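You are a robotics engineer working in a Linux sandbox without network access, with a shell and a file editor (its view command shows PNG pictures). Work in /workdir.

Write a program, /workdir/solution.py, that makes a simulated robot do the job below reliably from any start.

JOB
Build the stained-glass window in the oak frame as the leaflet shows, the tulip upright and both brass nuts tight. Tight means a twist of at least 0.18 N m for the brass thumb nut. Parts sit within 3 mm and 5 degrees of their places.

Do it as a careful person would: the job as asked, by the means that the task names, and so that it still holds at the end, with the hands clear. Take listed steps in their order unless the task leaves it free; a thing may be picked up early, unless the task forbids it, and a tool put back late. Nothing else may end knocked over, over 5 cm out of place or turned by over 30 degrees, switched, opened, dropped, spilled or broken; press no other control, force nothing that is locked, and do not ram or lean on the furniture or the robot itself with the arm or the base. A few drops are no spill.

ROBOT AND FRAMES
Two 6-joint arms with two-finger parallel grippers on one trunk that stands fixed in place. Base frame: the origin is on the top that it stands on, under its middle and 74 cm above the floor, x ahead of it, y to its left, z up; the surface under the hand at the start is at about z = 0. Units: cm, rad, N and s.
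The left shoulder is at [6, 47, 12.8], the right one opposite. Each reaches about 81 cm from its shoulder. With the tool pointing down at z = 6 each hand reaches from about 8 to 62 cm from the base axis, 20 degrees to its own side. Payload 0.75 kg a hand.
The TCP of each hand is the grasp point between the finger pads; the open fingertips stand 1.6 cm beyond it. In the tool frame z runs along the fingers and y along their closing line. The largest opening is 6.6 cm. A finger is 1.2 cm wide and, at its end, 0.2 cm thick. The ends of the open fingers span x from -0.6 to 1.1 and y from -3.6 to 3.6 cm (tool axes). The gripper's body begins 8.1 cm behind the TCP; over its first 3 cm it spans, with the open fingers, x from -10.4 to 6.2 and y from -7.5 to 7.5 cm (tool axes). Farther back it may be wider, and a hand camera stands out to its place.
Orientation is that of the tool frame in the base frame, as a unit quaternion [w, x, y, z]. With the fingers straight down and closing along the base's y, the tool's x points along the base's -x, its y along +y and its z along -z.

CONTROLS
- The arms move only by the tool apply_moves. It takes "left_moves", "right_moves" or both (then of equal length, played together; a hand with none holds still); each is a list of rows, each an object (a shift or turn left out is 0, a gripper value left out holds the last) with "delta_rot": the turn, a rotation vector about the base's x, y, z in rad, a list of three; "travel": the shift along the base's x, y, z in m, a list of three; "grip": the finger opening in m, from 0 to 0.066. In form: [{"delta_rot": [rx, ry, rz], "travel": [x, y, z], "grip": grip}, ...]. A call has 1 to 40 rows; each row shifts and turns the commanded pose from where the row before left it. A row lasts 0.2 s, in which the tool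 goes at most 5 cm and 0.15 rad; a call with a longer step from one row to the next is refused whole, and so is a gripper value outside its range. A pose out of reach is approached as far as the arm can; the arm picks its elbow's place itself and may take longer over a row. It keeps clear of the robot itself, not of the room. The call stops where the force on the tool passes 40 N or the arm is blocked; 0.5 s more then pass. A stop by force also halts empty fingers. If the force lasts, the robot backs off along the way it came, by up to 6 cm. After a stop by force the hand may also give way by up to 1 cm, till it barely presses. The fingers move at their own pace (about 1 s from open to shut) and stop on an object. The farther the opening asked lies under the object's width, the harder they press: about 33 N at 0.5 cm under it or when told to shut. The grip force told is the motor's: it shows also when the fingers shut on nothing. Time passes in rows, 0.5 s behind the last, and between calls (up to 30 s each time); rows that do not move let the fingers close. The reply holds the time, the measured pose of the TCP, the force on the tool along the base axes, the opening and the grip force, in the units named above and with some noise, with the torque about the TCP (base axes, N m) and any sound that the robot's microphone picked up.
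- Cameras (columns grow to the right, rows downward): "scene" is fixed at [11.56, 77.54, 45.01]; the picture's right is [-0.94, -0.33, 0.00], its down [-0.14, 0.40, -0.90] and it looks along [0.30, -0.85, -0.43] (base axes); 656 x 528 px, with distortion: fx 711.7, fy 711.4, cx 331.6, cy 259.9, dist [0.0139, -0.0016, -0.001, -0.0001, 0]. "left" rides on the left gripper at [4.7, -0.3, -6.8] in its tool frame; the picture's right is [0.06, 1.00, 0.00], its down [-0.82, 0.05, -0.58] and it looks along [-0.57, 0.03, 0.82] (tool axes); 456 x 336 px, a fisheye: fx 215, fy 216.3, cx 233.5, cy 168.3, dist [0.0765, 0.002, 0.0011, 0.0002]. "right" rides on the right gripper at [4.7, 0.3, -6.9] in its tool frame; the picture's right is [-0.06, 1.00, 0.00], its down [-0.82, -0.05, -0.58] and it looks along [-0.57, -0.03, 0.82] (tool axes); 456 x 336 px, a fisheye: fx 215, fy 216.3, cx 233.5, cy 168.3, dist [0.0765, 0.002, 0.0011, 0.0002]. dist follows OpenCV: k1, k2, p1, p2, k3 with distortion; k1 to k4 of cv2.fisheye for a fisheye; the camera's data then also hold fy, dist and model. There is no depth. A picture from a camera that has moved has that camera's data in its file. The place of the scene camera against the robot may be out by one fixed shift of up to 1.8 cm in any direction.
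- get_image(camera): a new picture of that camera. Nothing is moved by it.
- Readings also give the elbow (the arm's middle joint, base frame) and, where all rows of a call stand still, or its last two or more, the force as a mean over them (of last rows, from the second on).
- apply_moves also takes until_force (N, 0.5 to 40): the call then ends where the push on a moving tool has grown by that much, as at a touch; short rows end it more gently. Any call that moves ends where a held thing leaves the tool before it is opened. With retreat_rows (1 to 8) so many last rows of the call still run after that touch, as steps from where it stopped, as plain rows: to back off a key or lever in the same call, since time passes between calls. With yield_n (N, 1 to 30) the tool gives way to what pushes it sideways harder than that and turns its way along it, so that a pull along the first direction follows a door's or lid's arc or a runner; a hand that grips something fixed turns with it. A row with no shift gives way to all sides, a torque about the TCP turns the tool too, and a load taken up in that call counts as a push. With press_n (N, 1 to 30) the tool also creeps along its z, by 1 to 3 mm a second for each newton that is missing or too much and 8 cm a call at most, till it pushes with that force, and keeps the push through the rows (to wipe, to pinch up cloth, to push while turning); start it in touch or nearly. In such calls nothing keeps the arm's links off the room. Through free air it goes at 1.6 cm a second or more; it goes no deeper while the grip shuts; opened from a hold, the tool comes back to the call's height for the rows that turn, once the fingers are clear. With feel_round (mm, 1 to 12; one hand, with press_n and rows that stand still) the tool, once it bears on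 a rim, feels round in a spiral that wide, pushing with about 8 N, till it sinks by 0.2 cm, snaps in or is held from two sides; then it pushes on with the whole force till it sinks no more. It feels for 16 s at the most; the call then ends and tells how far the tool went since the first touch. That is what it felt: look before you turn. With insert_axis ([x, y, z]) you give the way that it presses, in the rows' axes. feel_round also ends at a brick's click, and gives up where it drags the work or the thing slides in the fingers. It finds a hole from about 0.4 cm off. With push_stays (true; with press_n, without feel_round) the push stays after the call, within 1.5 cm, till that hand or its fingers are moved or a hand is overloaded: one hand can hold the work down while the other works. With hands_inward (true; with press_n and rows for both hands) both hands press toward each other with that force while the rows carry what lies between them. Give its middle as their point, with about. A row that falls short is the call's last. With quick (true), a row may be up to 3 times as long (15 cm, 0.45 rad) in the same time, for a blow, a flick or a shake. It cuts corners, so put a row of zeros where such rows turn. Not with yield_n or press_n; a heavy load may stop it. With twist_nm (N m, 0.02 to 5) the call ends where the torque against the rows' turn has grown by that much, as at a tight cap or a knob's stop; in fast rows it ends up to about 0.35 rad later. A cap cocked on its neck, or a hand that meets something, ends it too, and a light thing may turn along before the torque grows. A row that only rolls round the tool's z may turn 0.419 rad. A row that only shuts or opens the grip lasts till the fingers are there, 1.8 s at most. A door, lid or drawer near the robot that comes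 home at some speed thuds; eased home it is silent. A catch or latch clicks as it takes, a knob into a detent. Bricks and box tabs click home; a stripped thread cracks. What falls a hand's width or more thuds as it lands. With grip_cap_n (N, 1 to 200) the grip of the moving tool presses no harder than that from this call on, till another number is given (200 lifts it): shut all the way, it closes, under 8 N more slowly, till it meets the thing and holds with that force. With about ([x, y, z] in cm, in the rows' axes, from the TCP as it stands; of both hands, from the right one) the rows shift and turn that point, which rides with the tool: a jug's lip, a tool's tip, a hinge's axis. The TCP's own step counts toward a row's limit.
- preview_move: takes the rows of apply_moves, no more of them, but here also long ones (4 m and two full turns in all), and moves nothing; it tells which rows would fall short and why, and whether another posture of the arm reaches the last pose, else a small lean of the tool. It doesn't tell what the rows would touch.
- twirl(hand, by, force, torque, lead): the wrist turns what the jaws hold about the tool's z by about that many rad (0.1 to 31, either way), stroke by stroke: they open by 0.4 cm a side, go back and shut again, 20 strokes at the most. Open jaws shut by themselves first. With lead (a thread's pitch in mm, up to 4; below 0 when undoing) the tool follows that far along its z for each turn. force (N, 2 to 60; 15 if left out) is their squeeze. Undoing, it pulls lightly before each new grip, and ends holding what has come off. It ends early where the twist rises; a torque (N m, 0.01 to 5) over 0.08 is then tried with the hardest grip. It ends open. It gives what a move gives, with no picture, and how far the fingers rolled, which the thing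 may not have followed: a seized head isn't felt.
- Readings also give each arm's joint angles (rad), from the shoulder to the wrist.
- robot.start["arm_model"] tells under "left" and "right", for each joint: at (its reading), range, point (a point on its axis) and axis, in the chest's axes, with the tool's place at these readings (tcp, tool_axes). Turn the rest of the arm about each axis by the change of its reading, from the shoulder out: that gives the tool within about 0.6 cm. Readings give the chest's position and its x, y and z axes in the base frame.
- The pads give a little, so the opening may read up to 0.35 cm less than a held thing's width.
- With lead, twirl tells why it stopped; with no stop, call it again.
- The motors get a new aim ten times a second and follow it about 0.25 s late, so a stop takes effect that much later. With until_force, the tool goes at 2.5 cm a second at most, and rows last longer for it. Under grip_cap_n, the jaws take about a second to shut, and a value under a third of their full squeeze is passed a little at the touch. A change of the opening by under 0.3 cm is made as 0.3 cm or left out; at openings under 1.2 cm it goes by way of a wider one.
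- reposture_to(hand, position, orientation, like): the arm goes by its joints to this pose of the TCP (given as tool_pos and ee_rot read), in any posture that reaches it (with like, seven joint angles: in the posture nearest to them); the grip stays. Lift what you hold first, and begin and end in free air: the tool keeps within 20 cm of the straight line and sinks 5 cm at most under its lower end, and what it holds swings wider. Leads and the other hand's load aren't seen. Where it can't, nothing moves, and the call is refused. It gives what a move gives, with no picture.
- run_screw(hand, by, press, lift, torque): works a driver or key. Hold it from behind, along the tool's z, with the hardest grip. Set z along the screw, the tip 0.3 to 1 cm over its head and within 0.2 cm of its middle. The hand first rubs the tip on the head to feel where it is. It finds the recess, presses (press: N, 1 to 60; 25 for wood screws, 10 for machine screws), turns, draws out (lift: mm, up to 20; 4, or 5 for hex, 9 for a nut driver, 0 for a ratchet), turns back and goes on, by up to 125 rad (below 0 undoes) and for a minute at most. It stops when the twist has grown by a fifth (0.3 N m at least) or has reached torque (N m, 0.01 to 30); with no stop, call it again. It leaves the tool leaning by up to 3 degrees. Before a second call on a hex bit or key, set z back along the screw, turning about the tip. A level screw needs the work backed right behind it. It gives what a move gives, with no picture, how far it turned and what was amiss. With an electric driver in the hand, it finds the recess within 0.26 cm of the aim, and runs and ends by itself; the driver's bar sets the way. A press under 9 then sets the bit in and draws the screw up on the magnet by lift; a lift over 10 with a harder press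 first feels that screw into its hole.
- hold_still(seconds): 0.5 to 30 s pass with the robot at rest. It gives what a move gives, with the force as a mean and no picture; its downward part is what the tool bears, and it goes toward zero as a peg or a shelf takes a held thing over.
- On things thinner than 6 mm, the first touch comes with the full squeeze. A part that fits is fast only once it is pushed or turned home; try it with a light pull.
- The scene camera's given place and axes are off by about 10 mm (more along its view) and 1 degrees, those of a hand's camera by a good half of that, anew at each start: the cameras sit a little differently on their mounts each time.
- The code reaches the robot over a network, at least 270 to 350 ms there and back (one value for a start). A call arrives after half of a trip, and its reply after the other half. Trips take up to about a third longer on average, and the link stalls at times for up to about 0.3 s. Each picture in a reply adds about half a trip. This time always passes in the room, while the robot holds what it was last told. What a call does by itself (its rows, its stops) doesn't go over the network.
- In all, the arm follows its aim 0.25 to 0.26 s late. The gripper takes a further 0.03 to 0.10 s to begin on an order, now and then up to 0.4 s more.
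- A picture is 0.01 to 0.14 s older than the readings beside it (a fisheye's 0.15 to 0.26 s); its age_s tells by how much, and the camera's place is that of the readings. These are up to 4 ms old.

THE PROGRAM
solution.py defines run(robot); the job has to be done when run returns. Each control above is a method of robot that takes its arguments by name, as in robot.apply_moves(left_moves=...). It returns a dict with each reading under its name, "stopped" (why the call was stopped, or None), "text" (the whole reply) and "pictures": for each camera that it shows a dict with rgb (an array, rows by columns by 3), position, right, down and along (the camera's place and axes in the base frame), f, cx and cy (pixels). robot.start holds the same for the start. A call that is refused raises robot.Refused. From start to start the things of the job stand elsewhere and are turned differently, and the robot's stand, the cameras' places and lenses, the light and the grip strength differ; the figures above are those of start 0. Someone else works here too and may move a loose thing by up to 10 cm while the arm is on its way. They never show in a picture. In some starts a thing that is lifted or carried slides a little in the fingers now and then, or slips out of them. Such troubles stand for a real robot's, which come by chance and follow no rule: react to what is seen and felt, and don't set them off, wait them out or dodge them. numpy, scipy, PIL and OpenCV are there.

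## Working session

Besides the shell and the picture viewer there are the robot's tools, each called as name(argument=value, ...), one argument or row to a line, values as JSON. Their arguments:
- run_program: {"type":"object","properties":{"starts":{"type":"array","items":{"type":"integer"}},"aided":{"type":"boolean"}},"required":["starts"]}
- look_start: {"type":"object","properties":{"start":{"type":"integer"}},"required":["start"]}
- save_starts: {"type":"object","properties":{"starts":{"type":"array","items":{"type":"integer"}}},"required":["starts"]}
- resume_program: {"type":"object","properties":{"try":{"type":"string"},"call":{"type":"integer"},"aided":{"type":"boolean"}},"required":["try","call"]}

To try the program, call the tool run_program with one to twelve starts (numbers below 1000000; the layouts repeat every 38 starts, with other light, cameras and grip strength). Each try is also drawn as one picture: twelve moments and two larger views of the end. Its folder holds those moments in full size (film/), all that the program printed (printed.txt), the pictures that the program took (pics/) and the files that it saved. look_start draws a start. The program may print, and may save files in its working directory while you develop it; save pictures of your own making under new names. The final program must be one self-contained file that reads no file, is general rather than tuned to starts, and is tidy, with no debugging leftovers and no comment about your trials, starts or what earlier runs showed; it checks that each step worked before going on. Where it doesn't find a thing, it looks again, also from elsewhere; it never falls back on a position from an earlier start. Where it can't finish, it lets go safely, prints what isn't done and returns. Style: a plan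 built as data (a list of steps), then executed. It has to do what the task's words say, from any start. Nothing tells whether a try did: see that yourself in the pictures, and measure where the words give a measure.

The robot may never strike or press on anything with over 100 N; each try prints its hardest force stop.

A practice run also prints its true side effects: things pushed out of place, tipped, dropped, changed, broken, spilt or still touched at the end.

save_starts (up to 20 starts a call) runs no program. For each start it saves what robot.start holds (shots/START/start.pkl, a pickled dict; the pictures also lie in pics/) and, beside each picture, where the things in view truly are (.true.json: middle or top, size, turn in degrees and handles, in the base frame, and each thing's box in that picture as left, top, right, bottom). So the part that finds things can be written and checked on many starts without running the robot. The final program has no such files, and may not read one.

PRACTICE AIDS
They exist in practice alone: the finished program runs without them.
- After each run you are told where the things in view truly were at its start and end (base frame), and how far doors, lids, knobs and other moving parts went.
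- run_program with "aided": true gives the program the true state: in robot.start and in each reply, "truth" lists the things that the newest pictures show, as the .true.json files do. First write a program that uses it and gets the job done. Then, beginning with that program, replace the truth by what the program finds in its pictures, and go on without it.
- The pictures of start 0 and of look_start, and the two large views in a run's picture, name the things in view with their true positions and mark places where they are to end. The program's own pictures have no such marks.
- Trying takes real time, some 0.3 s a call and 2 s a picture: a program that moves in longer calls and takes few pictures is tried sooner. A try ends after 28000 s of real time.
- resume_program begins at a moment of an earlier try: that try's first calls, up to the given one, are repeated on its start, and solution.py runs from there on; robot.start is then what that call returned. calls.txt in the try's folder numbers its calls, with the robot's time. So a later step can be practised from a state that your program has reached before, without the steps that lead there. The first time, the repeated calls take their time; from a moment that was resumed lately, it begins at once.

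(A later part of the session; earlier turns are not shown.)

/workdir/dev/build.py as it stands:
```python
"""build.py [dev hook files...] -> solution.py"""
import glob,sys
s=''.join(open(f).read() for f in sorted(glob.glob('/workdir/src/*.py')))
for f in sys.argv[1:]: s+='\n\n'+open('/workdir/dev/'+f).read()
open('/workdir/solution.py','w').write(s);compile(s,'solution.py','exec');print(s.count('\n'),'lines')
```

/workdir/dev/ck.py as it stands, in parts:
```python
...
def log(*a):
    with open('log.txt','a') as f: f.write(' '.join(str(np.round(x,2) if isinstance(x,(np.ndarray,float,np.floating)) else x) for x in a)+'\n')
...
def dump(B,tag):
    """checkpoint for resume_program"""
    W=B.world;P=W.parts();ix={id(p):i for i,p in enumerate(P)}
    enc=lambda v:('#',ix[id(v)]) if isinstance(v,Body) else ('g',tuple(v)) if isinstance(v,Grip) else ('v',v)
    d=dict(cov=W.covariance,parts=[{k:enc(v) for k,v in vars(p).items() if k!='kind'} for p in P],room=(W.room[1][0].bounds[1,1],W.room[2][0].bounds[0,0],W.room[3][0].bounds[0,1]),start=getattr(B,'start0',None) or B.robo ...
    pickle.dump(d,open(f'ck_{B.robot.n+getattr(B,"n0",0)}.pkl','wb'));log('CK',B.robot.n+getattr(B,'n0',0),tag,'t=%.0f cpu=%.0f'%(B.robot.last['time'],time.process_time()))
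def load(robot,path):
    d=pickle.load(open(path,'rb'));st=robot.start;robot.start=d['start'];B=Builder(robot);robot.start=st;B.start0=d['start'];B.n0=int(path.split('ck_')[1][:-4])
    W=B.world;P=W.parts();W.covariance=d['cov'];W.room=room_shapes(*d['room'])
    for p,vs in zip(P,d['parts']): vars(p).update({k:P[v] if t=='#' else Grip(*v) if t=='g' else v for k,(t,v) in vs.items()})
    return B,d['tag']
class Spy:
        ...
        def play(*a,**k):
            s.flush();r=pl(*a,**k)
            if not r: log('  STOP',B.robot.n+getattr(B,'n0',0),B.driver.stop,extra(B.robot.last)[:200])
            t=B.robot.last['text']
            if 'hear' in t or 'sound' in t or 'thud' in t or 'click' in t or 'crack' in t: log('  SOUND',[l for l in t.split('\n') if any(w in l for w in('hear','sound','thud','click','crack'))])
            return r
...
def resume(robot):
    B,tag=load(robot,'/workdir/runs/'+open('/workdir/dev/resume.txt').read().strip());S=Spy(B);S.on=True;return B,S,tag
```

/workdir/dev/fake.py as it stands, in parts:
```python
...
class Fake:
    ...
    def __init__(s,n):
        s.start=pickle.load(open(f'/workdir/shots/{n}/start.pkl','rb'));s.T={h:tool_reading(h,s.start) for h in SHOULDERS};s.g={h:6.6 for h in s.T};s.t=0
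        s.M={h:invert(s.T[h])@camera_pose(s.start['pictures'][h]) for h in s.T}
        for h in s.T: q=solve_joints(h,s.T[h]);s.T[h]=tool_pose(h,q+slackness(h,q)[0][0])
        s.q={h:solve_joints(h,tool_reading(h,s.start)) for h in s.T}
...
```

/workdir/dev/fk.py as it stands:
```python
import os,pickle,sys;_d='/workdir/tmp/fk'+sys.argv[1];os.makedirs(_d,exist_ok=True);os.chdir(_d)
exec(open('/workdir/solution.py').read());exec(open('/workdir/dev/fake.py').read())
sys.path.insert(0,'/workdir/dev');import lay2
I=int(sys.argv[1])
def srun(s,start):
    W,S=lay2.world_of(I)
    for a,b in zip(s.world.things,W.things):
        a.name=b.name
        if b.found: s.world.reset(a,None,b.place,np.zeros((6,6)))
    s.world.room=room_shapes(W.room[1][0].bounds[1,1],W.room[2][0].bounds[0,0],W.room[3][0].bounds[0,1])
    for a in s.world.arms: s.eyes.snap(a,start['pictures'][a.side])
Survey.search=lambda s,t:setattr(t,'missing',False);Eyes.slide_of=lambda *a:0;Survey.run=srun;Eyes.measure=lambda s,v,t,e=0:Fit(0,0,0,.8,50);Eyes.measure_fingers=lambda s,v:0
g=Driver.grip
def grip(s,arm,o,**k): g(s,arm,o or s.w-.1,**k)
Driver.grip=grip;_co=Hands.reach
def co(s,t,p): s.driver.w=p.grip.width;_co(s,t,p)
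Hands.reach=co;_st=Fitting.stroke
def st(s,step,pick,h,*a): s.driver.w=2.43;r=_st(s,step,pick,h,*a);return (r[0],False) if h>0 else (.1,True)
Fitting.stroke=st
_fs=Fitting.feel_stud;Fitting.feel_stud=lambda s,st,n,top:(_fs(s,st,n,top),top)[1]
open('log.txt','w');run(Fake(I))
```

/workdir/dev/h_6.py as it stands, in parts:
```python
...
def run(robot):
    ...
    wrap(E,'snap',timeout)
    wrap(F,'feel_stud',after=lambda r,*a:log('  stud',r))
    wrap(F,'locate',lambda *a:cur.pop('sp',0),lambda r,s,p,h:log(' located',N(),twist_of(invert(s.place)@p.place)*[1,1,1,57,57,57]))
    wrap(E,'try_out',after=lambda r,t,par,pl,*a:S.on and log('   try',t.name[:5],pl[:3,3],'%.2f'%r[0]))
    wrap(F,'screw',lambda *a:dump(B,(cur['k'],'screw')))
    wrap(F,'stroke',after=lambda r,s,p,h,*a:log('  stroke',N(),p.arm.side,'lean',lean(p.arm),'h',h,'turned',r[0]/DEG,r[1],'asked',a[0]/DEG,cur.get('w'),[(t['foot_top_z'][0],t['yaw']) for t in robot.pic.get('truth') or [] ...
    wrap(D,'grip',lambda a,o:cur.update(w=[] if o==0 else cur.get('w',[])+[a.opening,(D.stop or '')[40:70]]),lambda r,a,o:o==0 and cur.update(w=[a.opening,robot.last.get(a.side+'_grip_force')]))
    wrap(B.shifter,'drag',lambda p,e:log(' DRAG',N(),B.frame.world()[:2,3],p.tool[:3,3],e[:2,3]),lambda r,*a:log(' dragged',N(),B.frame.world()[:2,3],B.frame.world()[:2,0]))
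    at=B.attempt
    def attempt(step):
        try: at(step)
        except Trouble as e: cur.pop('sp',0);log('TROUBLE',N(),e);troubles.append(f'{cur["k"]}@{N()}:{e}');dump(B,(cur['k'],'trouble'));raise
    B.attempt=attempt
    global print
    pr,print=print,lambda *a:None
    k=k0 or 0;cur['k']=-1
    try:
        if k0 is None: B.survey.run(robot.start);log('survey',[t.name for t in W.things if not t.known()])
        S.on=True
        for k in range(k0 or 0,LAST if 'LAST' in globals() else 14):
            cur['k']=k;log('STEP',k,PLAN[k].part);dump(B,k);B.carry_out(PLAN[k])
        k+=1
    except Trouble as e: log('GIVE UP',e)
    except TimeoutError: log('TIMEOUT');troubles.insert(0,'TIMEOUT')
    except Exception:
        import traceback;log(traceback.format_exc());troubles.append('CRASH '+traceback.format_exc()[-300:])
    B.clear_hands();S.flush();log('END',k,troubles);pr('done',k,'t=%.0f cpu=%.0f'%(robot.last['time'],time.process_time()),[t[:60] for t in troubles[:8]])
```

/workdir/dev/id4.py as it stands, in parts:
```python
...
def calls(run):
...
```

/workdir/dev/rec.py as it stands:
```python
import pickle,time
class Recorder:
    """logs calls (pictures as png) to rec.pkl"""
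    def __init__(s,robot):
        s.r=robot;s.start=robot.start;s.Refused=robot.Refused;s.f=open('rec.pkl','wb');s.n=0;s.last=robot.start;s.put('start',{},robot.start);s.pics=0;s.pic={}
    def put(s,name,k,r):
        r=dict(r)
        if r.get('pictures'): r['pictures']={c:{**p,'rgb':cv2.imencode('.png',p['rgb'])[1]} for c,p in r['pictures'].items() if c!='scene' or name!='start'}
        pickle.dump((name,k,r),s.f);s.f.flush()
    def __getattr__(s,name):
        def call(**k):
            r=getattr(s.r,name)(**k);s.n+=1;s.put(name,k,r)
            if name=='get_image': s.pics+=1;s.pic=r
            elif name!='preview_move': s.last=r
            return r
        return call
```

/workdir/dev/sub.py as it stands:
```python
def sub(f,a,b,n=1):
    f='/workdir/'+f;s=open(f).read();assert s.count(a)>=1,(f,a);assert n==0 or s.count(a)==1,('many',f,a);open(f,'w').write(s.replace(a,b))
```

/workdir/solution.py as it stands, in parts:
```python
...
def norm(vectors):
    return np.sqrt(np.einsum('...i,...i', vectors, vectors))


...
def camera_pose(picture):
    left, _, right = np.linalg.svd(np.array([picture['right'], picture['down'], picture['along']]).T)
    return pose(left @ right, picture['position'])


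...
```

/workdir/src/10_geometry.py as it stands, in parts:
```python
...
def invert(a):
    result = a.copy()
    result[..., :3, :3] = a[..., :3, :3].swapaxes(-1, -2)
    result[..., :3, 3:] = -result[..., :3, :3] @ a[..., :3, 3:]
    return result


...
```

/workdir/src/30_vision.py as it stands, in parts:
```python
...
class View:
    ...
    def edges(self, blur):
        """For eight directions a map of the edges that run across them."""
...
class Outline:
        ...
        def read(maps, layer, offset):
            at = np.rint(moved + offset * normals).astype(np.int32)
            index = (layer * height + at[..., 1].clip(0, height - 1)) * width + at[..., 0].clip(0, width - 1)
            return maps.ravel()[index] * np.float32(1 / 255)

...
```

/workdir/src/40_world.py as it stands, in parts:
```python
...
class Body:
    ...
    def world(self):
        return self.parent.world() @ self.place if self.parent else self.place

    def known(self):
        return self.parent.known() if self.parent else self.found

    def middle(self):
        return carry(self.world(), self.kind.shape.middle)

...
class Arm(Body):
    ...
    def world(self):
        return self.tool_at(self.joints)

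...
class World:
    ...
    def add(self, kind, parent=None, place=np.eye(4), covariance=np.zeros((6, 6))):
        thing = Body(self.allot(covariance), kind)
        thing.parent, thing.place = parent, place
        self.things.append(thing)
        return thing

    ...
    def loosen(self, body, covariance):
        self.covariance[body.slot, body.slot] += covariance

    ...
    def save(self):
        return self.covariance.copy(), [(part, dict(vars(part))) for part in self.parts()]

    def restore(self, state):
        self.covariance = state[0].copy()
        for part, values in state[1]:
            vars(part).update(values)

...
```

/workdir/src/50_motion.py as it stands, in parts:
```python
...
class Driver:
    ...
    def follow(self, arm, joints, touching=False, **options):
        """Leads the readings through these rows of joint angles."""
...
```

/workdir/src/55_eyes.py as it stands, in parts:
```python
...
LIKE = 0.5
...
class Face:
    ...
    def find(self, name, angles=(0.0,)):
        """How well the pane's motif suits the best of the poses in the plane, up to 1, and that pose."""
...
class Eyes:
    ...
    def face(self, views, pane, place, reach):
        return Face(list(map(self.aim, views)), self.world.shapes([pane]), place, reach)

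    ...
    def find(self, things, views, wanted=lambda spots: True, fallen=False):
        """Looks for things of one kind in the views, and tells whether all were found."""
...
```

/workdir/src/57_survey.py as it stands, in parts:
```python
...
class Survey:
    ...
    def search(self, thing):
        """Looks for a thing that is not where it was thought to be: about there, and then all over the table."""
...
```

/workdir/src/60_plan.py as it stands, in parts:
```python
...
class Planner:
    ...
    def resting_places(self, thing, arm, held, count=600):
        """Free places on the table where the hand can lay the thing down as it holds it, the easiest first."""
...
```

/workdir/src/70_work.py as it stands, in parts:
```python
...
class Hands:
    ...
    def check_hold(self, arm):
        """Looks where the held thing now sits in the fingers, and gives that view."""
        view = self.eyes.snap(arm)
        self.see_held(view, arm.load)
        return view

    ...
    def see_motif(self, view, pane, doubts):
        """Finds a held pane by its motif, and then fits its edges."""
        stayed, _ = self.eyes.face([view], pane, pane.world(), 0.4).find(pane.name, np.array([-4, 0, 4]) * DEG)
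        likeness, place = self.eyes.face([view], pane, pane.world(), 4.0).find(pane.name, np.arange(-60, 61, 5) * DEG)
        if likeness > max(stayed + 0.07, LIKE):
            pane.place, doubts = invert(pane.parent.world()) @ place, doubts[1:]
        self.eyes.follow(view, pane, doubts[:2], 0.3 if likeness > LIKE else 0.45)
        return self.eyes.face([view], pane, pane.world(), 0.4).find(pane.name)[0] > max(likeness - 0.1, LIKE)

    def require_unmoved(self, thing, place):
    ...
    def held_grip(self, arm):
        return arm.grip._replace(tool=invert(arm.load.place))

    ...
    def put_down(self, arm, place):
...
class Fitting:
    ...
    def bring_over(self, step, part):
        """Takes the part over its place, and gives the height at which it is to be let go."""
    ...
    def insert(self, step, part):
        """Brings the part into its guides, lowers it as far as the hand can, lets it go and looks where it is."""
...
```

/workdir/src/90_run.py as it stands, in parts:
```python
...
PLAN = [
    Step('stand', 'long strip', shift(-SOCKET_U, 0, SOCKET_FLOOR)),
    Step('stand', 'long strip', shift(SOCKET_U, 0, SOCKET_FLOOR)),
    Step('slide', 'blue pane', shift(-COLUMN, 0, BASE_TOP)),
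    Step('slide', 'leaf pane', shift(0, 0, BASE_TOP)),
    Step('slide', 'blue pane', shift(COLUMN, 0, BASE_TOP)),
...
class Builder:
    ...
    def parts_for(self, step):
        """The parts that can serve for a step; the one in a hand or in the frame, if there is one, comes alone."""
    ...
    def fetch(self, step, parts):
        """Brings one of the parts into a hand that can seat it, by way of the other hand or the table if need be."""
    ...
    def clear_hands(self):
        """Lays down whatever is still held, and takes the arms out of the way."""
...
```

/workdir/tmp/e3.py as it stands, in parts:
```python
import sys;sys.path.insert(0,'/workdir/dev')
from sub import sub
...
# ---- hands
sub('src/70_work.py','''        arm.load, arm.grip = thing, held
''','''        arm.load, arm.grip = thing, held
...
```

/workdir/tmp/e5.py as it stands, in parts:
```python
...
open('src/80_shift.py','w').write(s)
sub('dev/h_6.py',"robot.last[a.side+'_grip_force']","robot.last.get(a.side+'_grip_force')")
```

```bash
cd /workdir && cat > tmp/e4.py <<'EOF'
import sys;sys.path.insert(0,'/workdir/dev')
from sub import sub
sub('src/70_work.py','''        """Finds a held pane by its motif, and then fits its edges."""''','''        """Finds a held pane by its motif, and then fits its edges as far as the motif bears that out."""''')
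sub('src/70_work.py','''            pane.place, doubts = invert(pane.parent.world()) @ place, doubts[1:]
        self.eyes.follow(view, pane, doubts[:2], 0.3 if likeness > LIKE else 0.45)
        return self.eyes.face([view], pane, pane.world(), 0.4).find(pane.name)[0] > max(likeness - 0.1, LIKE)
''','''            pane.place = invert(pane.parent.world()) @ place
            self.world.loosen(pane, doubts[1] / 2)
        before = self.world.save()
        for count in (2, 1):
            self.eyes.follow(view, pane, doubts[:count], 0.3 if likeness > LIKE else 0.45)
            fitted, _ = self.eyes.face([view], pane, pane.world(), 0.4).find(pane.name)
            if fitted > likeness - 0.1:
                return fitted > LIKE
            self.world.restore(before)
        return False
''')
EOF
python3 tmp/e4.py; awk '{print}' tmp/hv_l.txt | cut -c1-130 | grep -E '!| 0 q' | head -70; wc -l tmp/hv_l.txt; cd dev; timeout 550 python3 hv3.py 021 p | grep -E '!| 0 q'
```

```text
021_start420_0035_0    long s   1 q0.58 a 86 l0.00 chg 0.06  0.2 err 0.2  0 t0.4 | 1 0.07  0.7  | 1 0.74  0.3!
021_start420_0085_1    long s   1 q0.52 a157 l0.00 chg 0.08  0.4 err 0.2  1 t0.4 | 1 0.49  0.2! | 1 0.20  0.7 
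021_start420_0412_7    short    1 q0.76 a 31 l0.00 chg 0.35  0.6 err 0.2  1 t0.2 | 1 0.07  0.3  | 1 0.77 24.0!
021_start420_0547_11   top ra   1 q0.65 a105 l0.00 chg 0.11  0.9 err 0.3  0 t0.6 | 1 0.02  0.2  | 1 0.54  0.2!
021_start420_0578_12   brass    1 q0.52 a 37 l0.00 chg 0.05  1.7 err 0.3  1 t0.3 | 1 0.05  0.5  | 0 0.60 22.0!
021_start420_0803_13   brass    1 q0.54 a 31 l0.00 chg 0.15  0.4 err 0.3  1 t0.4 | 1 0.26  0.9! | 1 0.25  0.9!
021_start422_0067_1    long s   1 q0.65 a 51 l0.00 chg 0.09  0.6 err 0.7  1 t0.4 | 1 0.04  0.2  | 1 0.84  6.6!
021_start422_0210_3    leaf p   1 q0.44 a 71 l0.71 chg 0.07  0.4 err 0.5  0 t0.5 | 0 1.35  2.5! | 0 1.35  2.4!
021_start423_0038_0    long s   1 q0.55 a 64 l0.00 chg 0.08  0.2 err 0.6  0 t0.2 | 0 1.41 11.9! | 0 2.13 22.0!
021_start423_0069_1    long s   1 q0.62 a107 l0.00 chg 0.71  1.4 err 0.9  0 t0.6 | 1 0.30  1.8! | 0 1.62 22.0!
021_start423_0108_1    long s   1 q0.56 a 74 l0.00 chg 1.42  0.8 err 0.5  0 t0.5 | 1 0.04  0.4  | 0 4.44 22.0!
021_start423_0255_1    long s   1 q0.76 a117 l0.00 chg 0.11  0.5 err 0.3  0 t0.1 | 1 0.09  0.2  | 1 1.40  0.9!
021_start423_0334_3    leaf p   0 q0.51 a 68 l0.09 chg 1.31  2.4 err 1.8  2 t0.5 | 0 0.03  0.2  | 1 1.61  2.5!
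021_start423_0826_13   brass    1 q0.59 a 44 l0.00 chg 0.07  0.8 err 0.4  1 t0.3 | 1 0.06  1.2  | 1 0.42  6.0!
021_start425_0037_0    long s   1 q0.84 a144 l0.00 chg 0.05  0.1 err 0.3  1 t0.1 | 1 0.33  2.4! | 1 0.25  2.1 
021_start425_0085_1    long s   1 q0.71 a125 l0.00 chg 0.06  0.4 err 0.4  0 t0.4 | 1 0.35  0.9! | 1 0.03  0.6 
021_start429_0176_3    leaf p   0 q0.89 a 23 l0.46 chg 0.15  1.5 err 0.4  1 t0.2 | 0 1.18  1.2! | 0 0.46 22.0!
021_start432_0035_0    long s   1 q0.64 a117 l0.00 chg 0.13  0.3 err 0.2  0 t0.5 | 1 0.09  0.7  | 1 0.26  0.6!
021_start440_0113_0    long s   1 q0.90 a 82 l0.00 chg 0.06  0.2 err 0.3  0 t0.1 | 1 0.07  0.4  | 1 0.40  4.9!
021_start443_0117_1    long s   1 q0.75 a211 l0.00 chg 0.68  0.6 err 0.2  0 t0.5 | 1 0.02  0.3  | 1 0.50  7.6!
021_start445_0036_0    long s   1 q0.89 a 98 l0.00 chg 0.08  0.3 err 0.3  0 t0.1 | 1 1.20  3.5! | 1 0.55  5.5!
021_start445_0076_1    long s   1 q0.75 a158 l0.00 chg 1.46  1.8 err 0.3  1 t0.4 | 1 0.54  5.9! | 1 0.11  1.3 
021_start446_0155_0    long s   1 q0.67 a151 l0.00 chg 0.33  2.4 err 0.2  0 t0.4 | 1 0.01  0.5  | 1 0.90  1.1!
021_start446_0426_7    short    1 q0.57 a 34 l0.00 chg 0.07  0.3 err 0.1  0 t0.4 | 1 0.04  0.5  | 0 0.96 22.0!
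021_start446_0581_12   brass    1 q0.67 a 22 l0.00 chg 0.07  0.3 err 0.1  0 t0.4 | 1 0.07  3.6! | 1 0.04  3.6!
021_start447_0036_0    long s   1 q0.59 a 71 l0.00 chg 0.04  0.5 err 0.4  0 t0.3 | 1 0.93  0.3! | 1 0.03  0.4 
021_start447_0618_13   brass    1 q0.57 a 44 l0.00 chg 0.07  1.4 err 0.3  1 t0.4 | 1 0.05  0.5  | 1 0.17  4.3!
021_start455_0462_1    long s   1 q0.54 a 73 l0.00 chg 0.14  0.2 err 0.5  0 t0.3 | 1 0.04  0.2  | 0 1.33 22.0!
94 tmp/hv_l.txt
021_start422_0210_3    leaf p   1 q0.44 a 71 l0.71 chg 0.07  0.4 err 0.5  0 t0.3 | 0 0.06  3.0! | 0 0.04  2.0 
021_start429_0145_2    blue p   1 q0.78 a 26 l0.54 chg 0.02  0.2 err 0.4  0 t0.3 | 1 0.16  1.6  | 0 1.79 22.0!
021_start429_0176_3    leaf p   0 q0.89 a 24 l0.46 chg 0.15  1.5 err 0.4  1 t0.3 | 0 1.53 12.0! | 0 1.59 22.0!
021_start429_0451_9    tulip    0 q0.97 a 18 l0.39 chg 0.09  0.6 err 0.3  0 t0.2 | 0 2.03 12.0! | 0 0.90 22.0!
021_start443_0616_8    amber    0 q0.11 a 28 l-0.07 chg 0.00  0.0 err 2.4 44 t0.5 | 0 1.97 12.0! | 0 0.26 22.0!
021_start443_0630_8    amber    0 q0.07 a 30 l-0.24 chg 0.00  0.0 err 2.4 45 t0.5 | 0 1.18 12.0! | 0 2.04 22.0!
```

```bash
cd /workdir && python3 - <<'EOF'
import glob,os,re,time
for d in sorted(glob.glob('runs/*')):
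    c=d+'/calls.txt'
    if not os.path.exists(c): continue
    L=open(c).read().strip().split('\n')
    fs=[os.path.getmtime(f) for f in glob.glob(d+'/ck_*.pkl')]
    print(os.path.basename(d),len(L),L[-1][:40],time.strftime('%H:%M',time.gmtime(os.path.getmtime(c))),'ck span %.0f'%((max(fs)-min(fs)) if fs else 0))
EOF
```

```text
004_start0 42 42 49.9 s preview_move 00:00 ck span 0
005_start0 40 40 54.0 s get_image 00:00 ck span 0
006_start0 57 57 82.9 s get_image 00:00 ck span 0
006_start38 48 48 71.1 s get_image 00:00 ck span 0
007_start0 102 102 126.1 s apply_moves 00:00 ck span 0
007_start1 102 102 125.4 s apply_moves 00:00 ck span 0
007_start10 102 102 127.9 s apply_moves 00:00 ck span 0
007_start11 2 2 2.4 s apply_moves 00:00 ck span 0
007_start13 102 102 127.4 s apply_moves 00:00 ck span 0
007_start2 102 102 123.6 s apply_moves 00:00 ck span 0
007_start3 2 2 2.1 s apply_moves 00:00 ck span 0
007_start4 102 102 134.6 s apply_moves 00:00 ck span 0
007_start5 102 102 129.1 s apply_moves 00:00 ck span 0
007_start6 102 102 134.6 s apply_moves 00:00 ck span 0
007_start7 102 102 126.2 s apply_moves 00:00 ck span 0
007_start8 102 102 129.7 s apply_moves 00:00 ck span 0
008_start0 102 102 136.3 s apply_moves 00:00 ck span 0
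008_start10 94 94 140.9 s apply_moves 00:00 ck span 0
008_start13 93 93 158.1 s apply_moves 00:00 ck span 0
008_start20 95 95 158.3 s apply_moves 00:00 ck span 0
008_start27 93 93 157.7 s apply_moves 00:00 ck span 0
008_start38 82 82 137.1 s get_image 00:00 ck span 0
009_start0 515 515 178.2 s preview_move 00:00 ck span 0
009_start114 4 4 8.3 s apply_moves 00:00 ck span 0
009_start38 535 535 164.3 s preview_move 00:00 ck span 0
009_start76 4 4 9.1 s apply_moves 00:00 ck span 0
010_start39 23 23 65.2 s get_image 00:00 ck span 0
010_start43 23 23 61.5 s get_image 00:00 ck span 0
010_start47 23 23 63.7 s get_image 00:00 ck span 0
010_start50 24 24 67.3 s get_image 00:00 ck span 0
010_start52 23 23 58.5 s get_image 00:00 ck span 0
010_start58 23 23 58.2 s get_image 00:00 ck span 0
010_start59 23 23 66.1 s get_image 00:00 ck span 0
010_start63 23 23 61.7 s get_image 00:00 ck span 0
010_start66 23 23 58.7 s get_image 00:00 ck span 0
010_start69 23 23 65.4 s get_image 00:00 ck span 0
011_start0 209 209 514.3 s get_image 00:00 ck span 817
011_start2 192 192 462.2 s get_image 00:00 ck span 686
011_start3 114 114 276.2 s get_image 00:00 ck span 198
011_start8 212 212 516.4 s get_image 00:00 ck span 810
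012_start0 91 91 225.6 s apply_moves 00:00 ck span 0
013_start3 129 129 370.0 s get_image 00:00 ck span 0
014_start0 470 470 1245.8 s get_image 00:00 ck span 1856
014_start10 47 47 153.2 s apply_moves 00:00 ck span 57
014_start17 162 162 481.6 s get_image 00:00 ck span 584
014_start2 505 505 1308.0 s apply_moves 00:00 ck span 1449
014_start29 321 321 818.2 s apply_moves 00:00 ck span 1133
014_start30 47 47 153.2 s apply_moves 00:00 ck span 61
015_start0 523 523 1363.4 s get_image 00:00 ck span 177
016_start0 586 586 1608.5 s get_image 00:00 ck span 0
017_start11 26 26 92.3 s get_image 00:00 ck span 0
017_start13 26 26 90.5 s get_image 00:00 ck span 0
017_start15 25 25 85.7 s get_image 00:00 ck span 0
017_start16 27 27 86.8 s get_image 00:00 ck span 0
017_start18 26 26 88.1 s get_image 00:00 ck span 0
017_start19 27 27 91.8 s get_image 00:00 ck span 0
017_start22 26 26 88.4 s get_image 00:00 ck span 0
017_start4 26 26 88.7 s get_image 00:00 ck span 0
017_start6 26 26 96.8 s get_image 00:00 ck span 0
017_start7 26 26 88.1 s get_image 00:00 ck span 0
018_start23 25 25 81.7 s get_image 00:00 ck span 0
018_start24 27 27 92.4 s get_image 00:00 ck span 0
018_start26 25 25 76.7 s get_image 00:00 ck span 0
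018_start27 26 26 82.9 s get_image 00:00 ck span 0
018_start32 26 26 95.0 s get_image 00:00 ck span 0
018_start33 28 28 91.5 s get_image 00:00 ck span 0
018_start34 26 26 86.7 s get_image 00:00 ck span 0
018_start35 26 26 84.4 s get_image 00:00 ck span 0
018_start36 26 26 85.4 s get_image 00:00 ck span 0
018_start37 26 26 91.9 s get_image 00:00 ck span 0
020_start380 821 821 2358.1 s apply_moves 00:00 ck span 3244
020_start383 740 740 2050.1 s apply_moves 00:00 ck span 2699
020_start384 508 508 1379.2 s apply_moves 00:00 ck span 1838
020_start386 786 786 2019.5 s apply_moves 00:00 ck span 3196
020_start389 1117 1117 2642.1 s apply_moves 00:00 ck span 4659
020_start392 2391 2391 5763.0 s apply_moves 00:00 ck span 9653
020_start393 638 638 1679.5 s apply_moves 00:00 ck span 2619
020_start399 833 833 2233.0 s apply_moves 00:00 ck span 3211
020_start401 1848 1848 4581.2 s apply_moves 00:00 ck span 8714
020_start406 834 834 2366.9 s apply_moves 00:00 ck span 3425
020_start411 771 771 1997.5 s apply_moves 00:00 ck span 3230
020_start413 1333 1333 3610.2 s apply_moves 00:00 ck span 6708
021_start420 953 953 2552.2 s apply_moves 00:00 ck span 3631
021_start422 427 427 1175.9 s apply_moves 00:00 ck span 1628
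021_start423 888 888 2444.9 s apply_moves 00:00 ck span 3528
021_start425 1178 1178 3010.0 s apply_moves 00:00 ck span 4101
021_start429 849 849 2207.7 s apply_moves 00:00 ck span 3080
021_start432 152 152 412.1 s apply_moves 00:00 ck span 548
021_start440 696 696 1892.1 s apply_moves 00:00 ck span 2977
021_start443 688 688 1894.0 s apply_moves 00:00 ck span 2944
021_start445 885 885 2521.9 s apply_moves 00:00 ck span 3739
021_start446 782 782 2186.1 s apply_moves 00:00 ck span 3008
021_start447 716 716 1971.8 s apply_moves 00:00 ck span 2754
021_start455 759 759 1998.9 s apply_moves 00:00 ck span 2885
```

```bash
cd /workdir && python3 - <<'EOF'
s=open('dev/h_6.py').read()
s=s.replace("""        S.on=True
        for k in range(k0""","""        S.on=True
        if DROPS and k0 is None:
            for k in [(12,5,11),(5,12,11),(12,11,5)][NUMBER%3]:
                cur['k']=k;log('STEP',k,'DROPTEST',PLAN[k].part);dump(B,k);todo.add(k);part=None
                for _ in range(5):
                    try:
                        parts=B.parts_for(PLAN[k]);parts=[dropped[-1]] if k not in todo else parts
                        if not parts[0].known(): B.survey.search(parts[0])
                        part=B.fetch(PLAN[k],parts)
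                        F.bring_over(PLAN[k],part);cur.pop('sp',0);H.check_hold(part.parent);log('RECOVERED',k,k not in todo);troubles.append(f'ok{k}')
                        H.put_down(part.parent,B.planner.resting_places(part,part.parent,H.held_grip(part.parent))[0]);break
                    except Trouble as e: cur.pop('sp',0);log('TROUBLE',N(),e);troubles.append(f'{k}@{N()}:{e}');dump(B,(k,'trouble'))
                else: B.clear_hands()
                todo.discard(k)
            todo.update([(0,2),(1,3),(2,3)][NUMBER//3%3])
        for k in range(k0""")
s=s.replace("""    at=B.attempt
""","""    import re;NUMBER=int((re.findall(r'start(\\d+)',os.getcwd()) or [0])[0]);DROPS=500<=NUMBER<600;todo=set();dropped=[];rng=np.random.default_rng(NUMBER);tr=D.travel;fo=D.follow
    if DROPS: globals().update(CAP=2000,LAST=4)
    log('NUMBER',NUMBER,os.getcwd())
    def travel(arm,goal):
        if arm.load and cur['k'] in todo:
            def follow(arm,joints,**o):
                D.follow=fo;todo.discard(cur['k']);fo(arm,joints[:max(2,int(len(joints)*rng.uniform(0.05,.6)))]);dropped.append(arm.load)
                log('DROP',N(),arm.load.name,arm.load.middle());D.play(arm,[{'grip':min(arm.opening+1.5,6.6)/100},{},{},{}]);D.play(arm,[{'grip':0},{}]);return False
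            D.follow=follow
        try: tr(arm,goal)
        finally: D.follow=fo
    D.travel=travel
    at=B.attempt
""")
s=s.replace("[t[:60] for t in troubles[:8]]","[t[:50] for t in troubles[:12]]")
open('dev/h_7.py','w').write(s)
EOF
ls runs/021_start420 | head -20; python3 dev/build.py rec.py ck.py h_7.py; mkdir -p tmp/start503; sed "s#_d='/workdir/tmp/fk'+sys.argv\[1\]#_d='/workdir/tmp/start503'#" dev/fk.py > dev/fk2.py; timeout 500 python3 dev/fk2.py 3; grep -E "STEP|DROP|TROUBLE|RECOV|END|Error" tmp/start503/log.txt
```

```text
calls.txt
ck_104.pkl
ck_116.pkl
ck_158.pkl
ck_170.pkl
ck_198.pkl
ck_210.pkl
ck_233.pkl
ck_246.pkl
ck_25.pkl
ck_341.pkl
ck_35.pkl
ck_353.pkl
ck_374.pkl
ck_383.pkl
ck_412.pkl
ck_447.pkl
ck_458.pkl
ck_477.pkl
ck_488.pkl
2830 lines
done 3 t=507 cpu=53 ['12@14:the brass nut has slipped out of the fingers', 'ok12', '11@46:the top rail has slipped out of the fingers', 'ok11', '5@77:the short strip has slipped out of the finger', 'ok5', '2@169:the blue pane has slipped out of the fingers', '3@234:the leaf pane has slipped out of the fingers', 'CRASH Traceback (most recent call last):\n  File "<']
STEP 12 DROPTEST brass nut
DROP 12 brass nut [ 49.61 -17.43   8.76]
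TROUBLE 14 the brass nut has slipped out of the fingers
RECOVERED 12 True
STEP 11 DROPTEST top rail
DROP 44 top rail [ 33.91 -44.06  11.88]
TROUBLE 46 the top rail has slipped out of the fingers
RECOVERED 11 True
STEP 5 DROPTEST short strip
DROP 75 short strip [ 31.83 -57.08  27.45]
TROUBLE 77 the short strip has slipped out of the fingers
RECOVERED 5 True
STEP 0 long strip
STEP 1 long strip
STEP 2 blue pane
DROP 167 blue pane [25.14 24.82 16.35]
TROUBLE 169 the blue pane has slipped out of the fingers
STEP 3 leaf pane
DROP 232 leaf pane [34.96 14.82 19.48]
TROUBLE 234 the leaf pane has slipped out of the fingers
IndexError: list index out of range
END 3 ['12@14:the brass nut has slipped out of the fingers', 'ok12', '11@46:the top rail has slipped out of the fingers', 'ok11', '5@77:the short strip has slipped out of the fingers', 'ok5', '2@169:the blue pane has slipped out of the fingers', '3@234:the leaf pane has slipped out of the fingers', 'CRASH Traceback (most recent call last):\n  File "<string>", line 2824, in run\n  File "<string>", line 2639, in carry_out\n  File "<string>", line 2800, in attempt\n  File "<string>", line 2626, in attempt\nIndexError: list index out of range\n']
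```

save_starts(
  starts=[562,564,566,567,568,546,554,536,539,559,544,553],
)

```text
shots/562: start.pkl, pics/000_scene.true.json, pics/000_right.true.json, pics/000_left.true.json
shots/564: start.pkl, pics/000_scene.true.json, pics/000_right.true.json, pics/000_left.true.json
shots/566: start.pkl, pics/000_scene.true.json, pics/000_right.true.json, pics/000_left.true.json
shots/567: start.pkl, pics/000_scene.true.json, pics/000_right.true.json, pics/000_left.true.json
shots/568: start.pkl, pics/000_scene.true.json, pics/000_right.true.json, pics/000_left.true.json
shots/546: start.pkl, pics/000_scene.true.json, pics/000_right.true.json, pics/000_left.true.json
shots/554: start.pkl, pics/000_scene.true.json, pics/000_right.true.json, pics/000_left.true.json
shots/536: start.pkl, pics/000_scene.true.json, pics/000_right.true.json, pics/000_left.true.json
shots/539: start.pkl, pics/000_scene.true.json, pics/000_right.true.json, pics/000_left.true.json
shots/559: start.pkl, pics/000_scene.true.json, pics/000_right.true.json, pics/000_left.true.json
shots/544: start.pkl, pics/000_scene.true.json, pics/000_right.true.json, pics/000_left.true.json
shots/553: start.pkl, pics/000_scene.true.json, pics/000_right.true.json, pics/000_left.true.json
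```

```bash
cd /workdir && python3 - <<'EOF'
import pickle
T={}
for n in [562,564,566,567,568,546,554,536,539,559,544,553]:
    s=pickle.load(open(f'shots/{n}/start.pkl','rb'));T[n]=round(float(s['pictures']['left']['cx']+s['pictures']['right']['f']+s['pictures']['scene']['cx']),3)
print(T)
s=open('dev/h_7.py').read()
s=s.replace("""NUMBER=int((re.findall(r'start(\\d+)',os.getcwd()) or [0])[0]);""","P_=robot.start.get('pictures',{});NUMBER=next((n for n,v in %r.items() if len(P_)==3 and abs(P_['left']['cx']+P_['right']['f']+P_['scene']['cx']-v)<.002),0);"%T)
s=s.replace("globals().update(CAP=2000,LAST=4)","globals().update(CAP=2200)")
open('dev/h_7.py','w').write(s)
EOF
python3 dev/build.py rec.py ck.py h_7.py; python3 -m py_compile solution.py; cp -r src src_old9
```

```text
{562: 780.1, 564: 780.1, 566: 780.1, 567: 780.1, 568: 780.1, 546: 780.1, 554: 780.1, 536: 780.1, 539: 780.1, 559: 780.1, 544: 780.1, 553: 780.1}
2830 lines
```

```bash
cd /workdir && python3 - <<'EOF'
import pickle,re,numpy as np
T={}
for n in [562,564,566,567,568,546,554,536,539,559,544,553]:
    s=pickle.load(open(f'shots/{n}/start.pkl','rb'));T[n]=[round(float(x),2) for c in ('scene','left','right') for x in s['pictures'][c]['position']]
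print(T)
s=open('dev/h_7.py').read()
s=re.sub(r"NUMBER=next\(.*?,0\);",lambda m:"NUMBER=next((n for n,v in %r.items() if len(P_)==3 and norm(np.concatenate([P_[c]['position'] for c in ('scene','left','right')])-v)<.1),0);"%T,s)
open('dev/h_7.py','w').write(s)
EOF
python3 dev/build.py rec.py ck.py h_7.py; python3 -m py_compile solution.py; grep -c NUMBER solution.py
```

```text
{562: [-33.3, 60.77, 33.12, 28.39, 11.93, 30.9, 26.82, -15.4, 30.88], 564: [-31.38, 65.92, 42.29, 30.24, 4.62, 30.78, 22.43, -22.26, 40.5], 566: [2.95, 83.68, 42.2, 28.16, 12.53, 30.78, 28.45, -11.83, 30.7], 567: [16.46, 91.96, 37.11, 27.47, 14.37, 30.94, 25.54, -18.1, 33.28], 568: [-31.12, 50.59, 35.53, 29.57, 8.01, 30.87, 29.1, -24.27, 33.56], 546: [12.67, 90.05, 33.56, 34.95, 46.63, 27.32, 20.0, -33.38, 43.65], 554: [-30.93, 63.11, 45.99, 29.22, 9.27, 33.7, 25.51, -18.01, 33.95], 536: [-14.79, 110.29, 67.58, 29.95, 6.57, 30.79, 25.77, -17.49, 30.97], 539: [-31.04, 64.05, 52.25, 28.09, 12.65, 30.94, 28.07, -12.75, 33.83], 559: [-36.22, 150.5, 67.72, 22.77, 8.43, 35.22, 27.99, -12.91, 30.88], 544: [-38.73, 71.49, 44.62, 35.19, 46.82, 35.28, 31.42, -32.41, 35.93], 553: [12.68, 85.28, 48.8, 29.93, 6.59, 30.79, 29.7, -23.56, 30.99]}
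2830 lines
4
```

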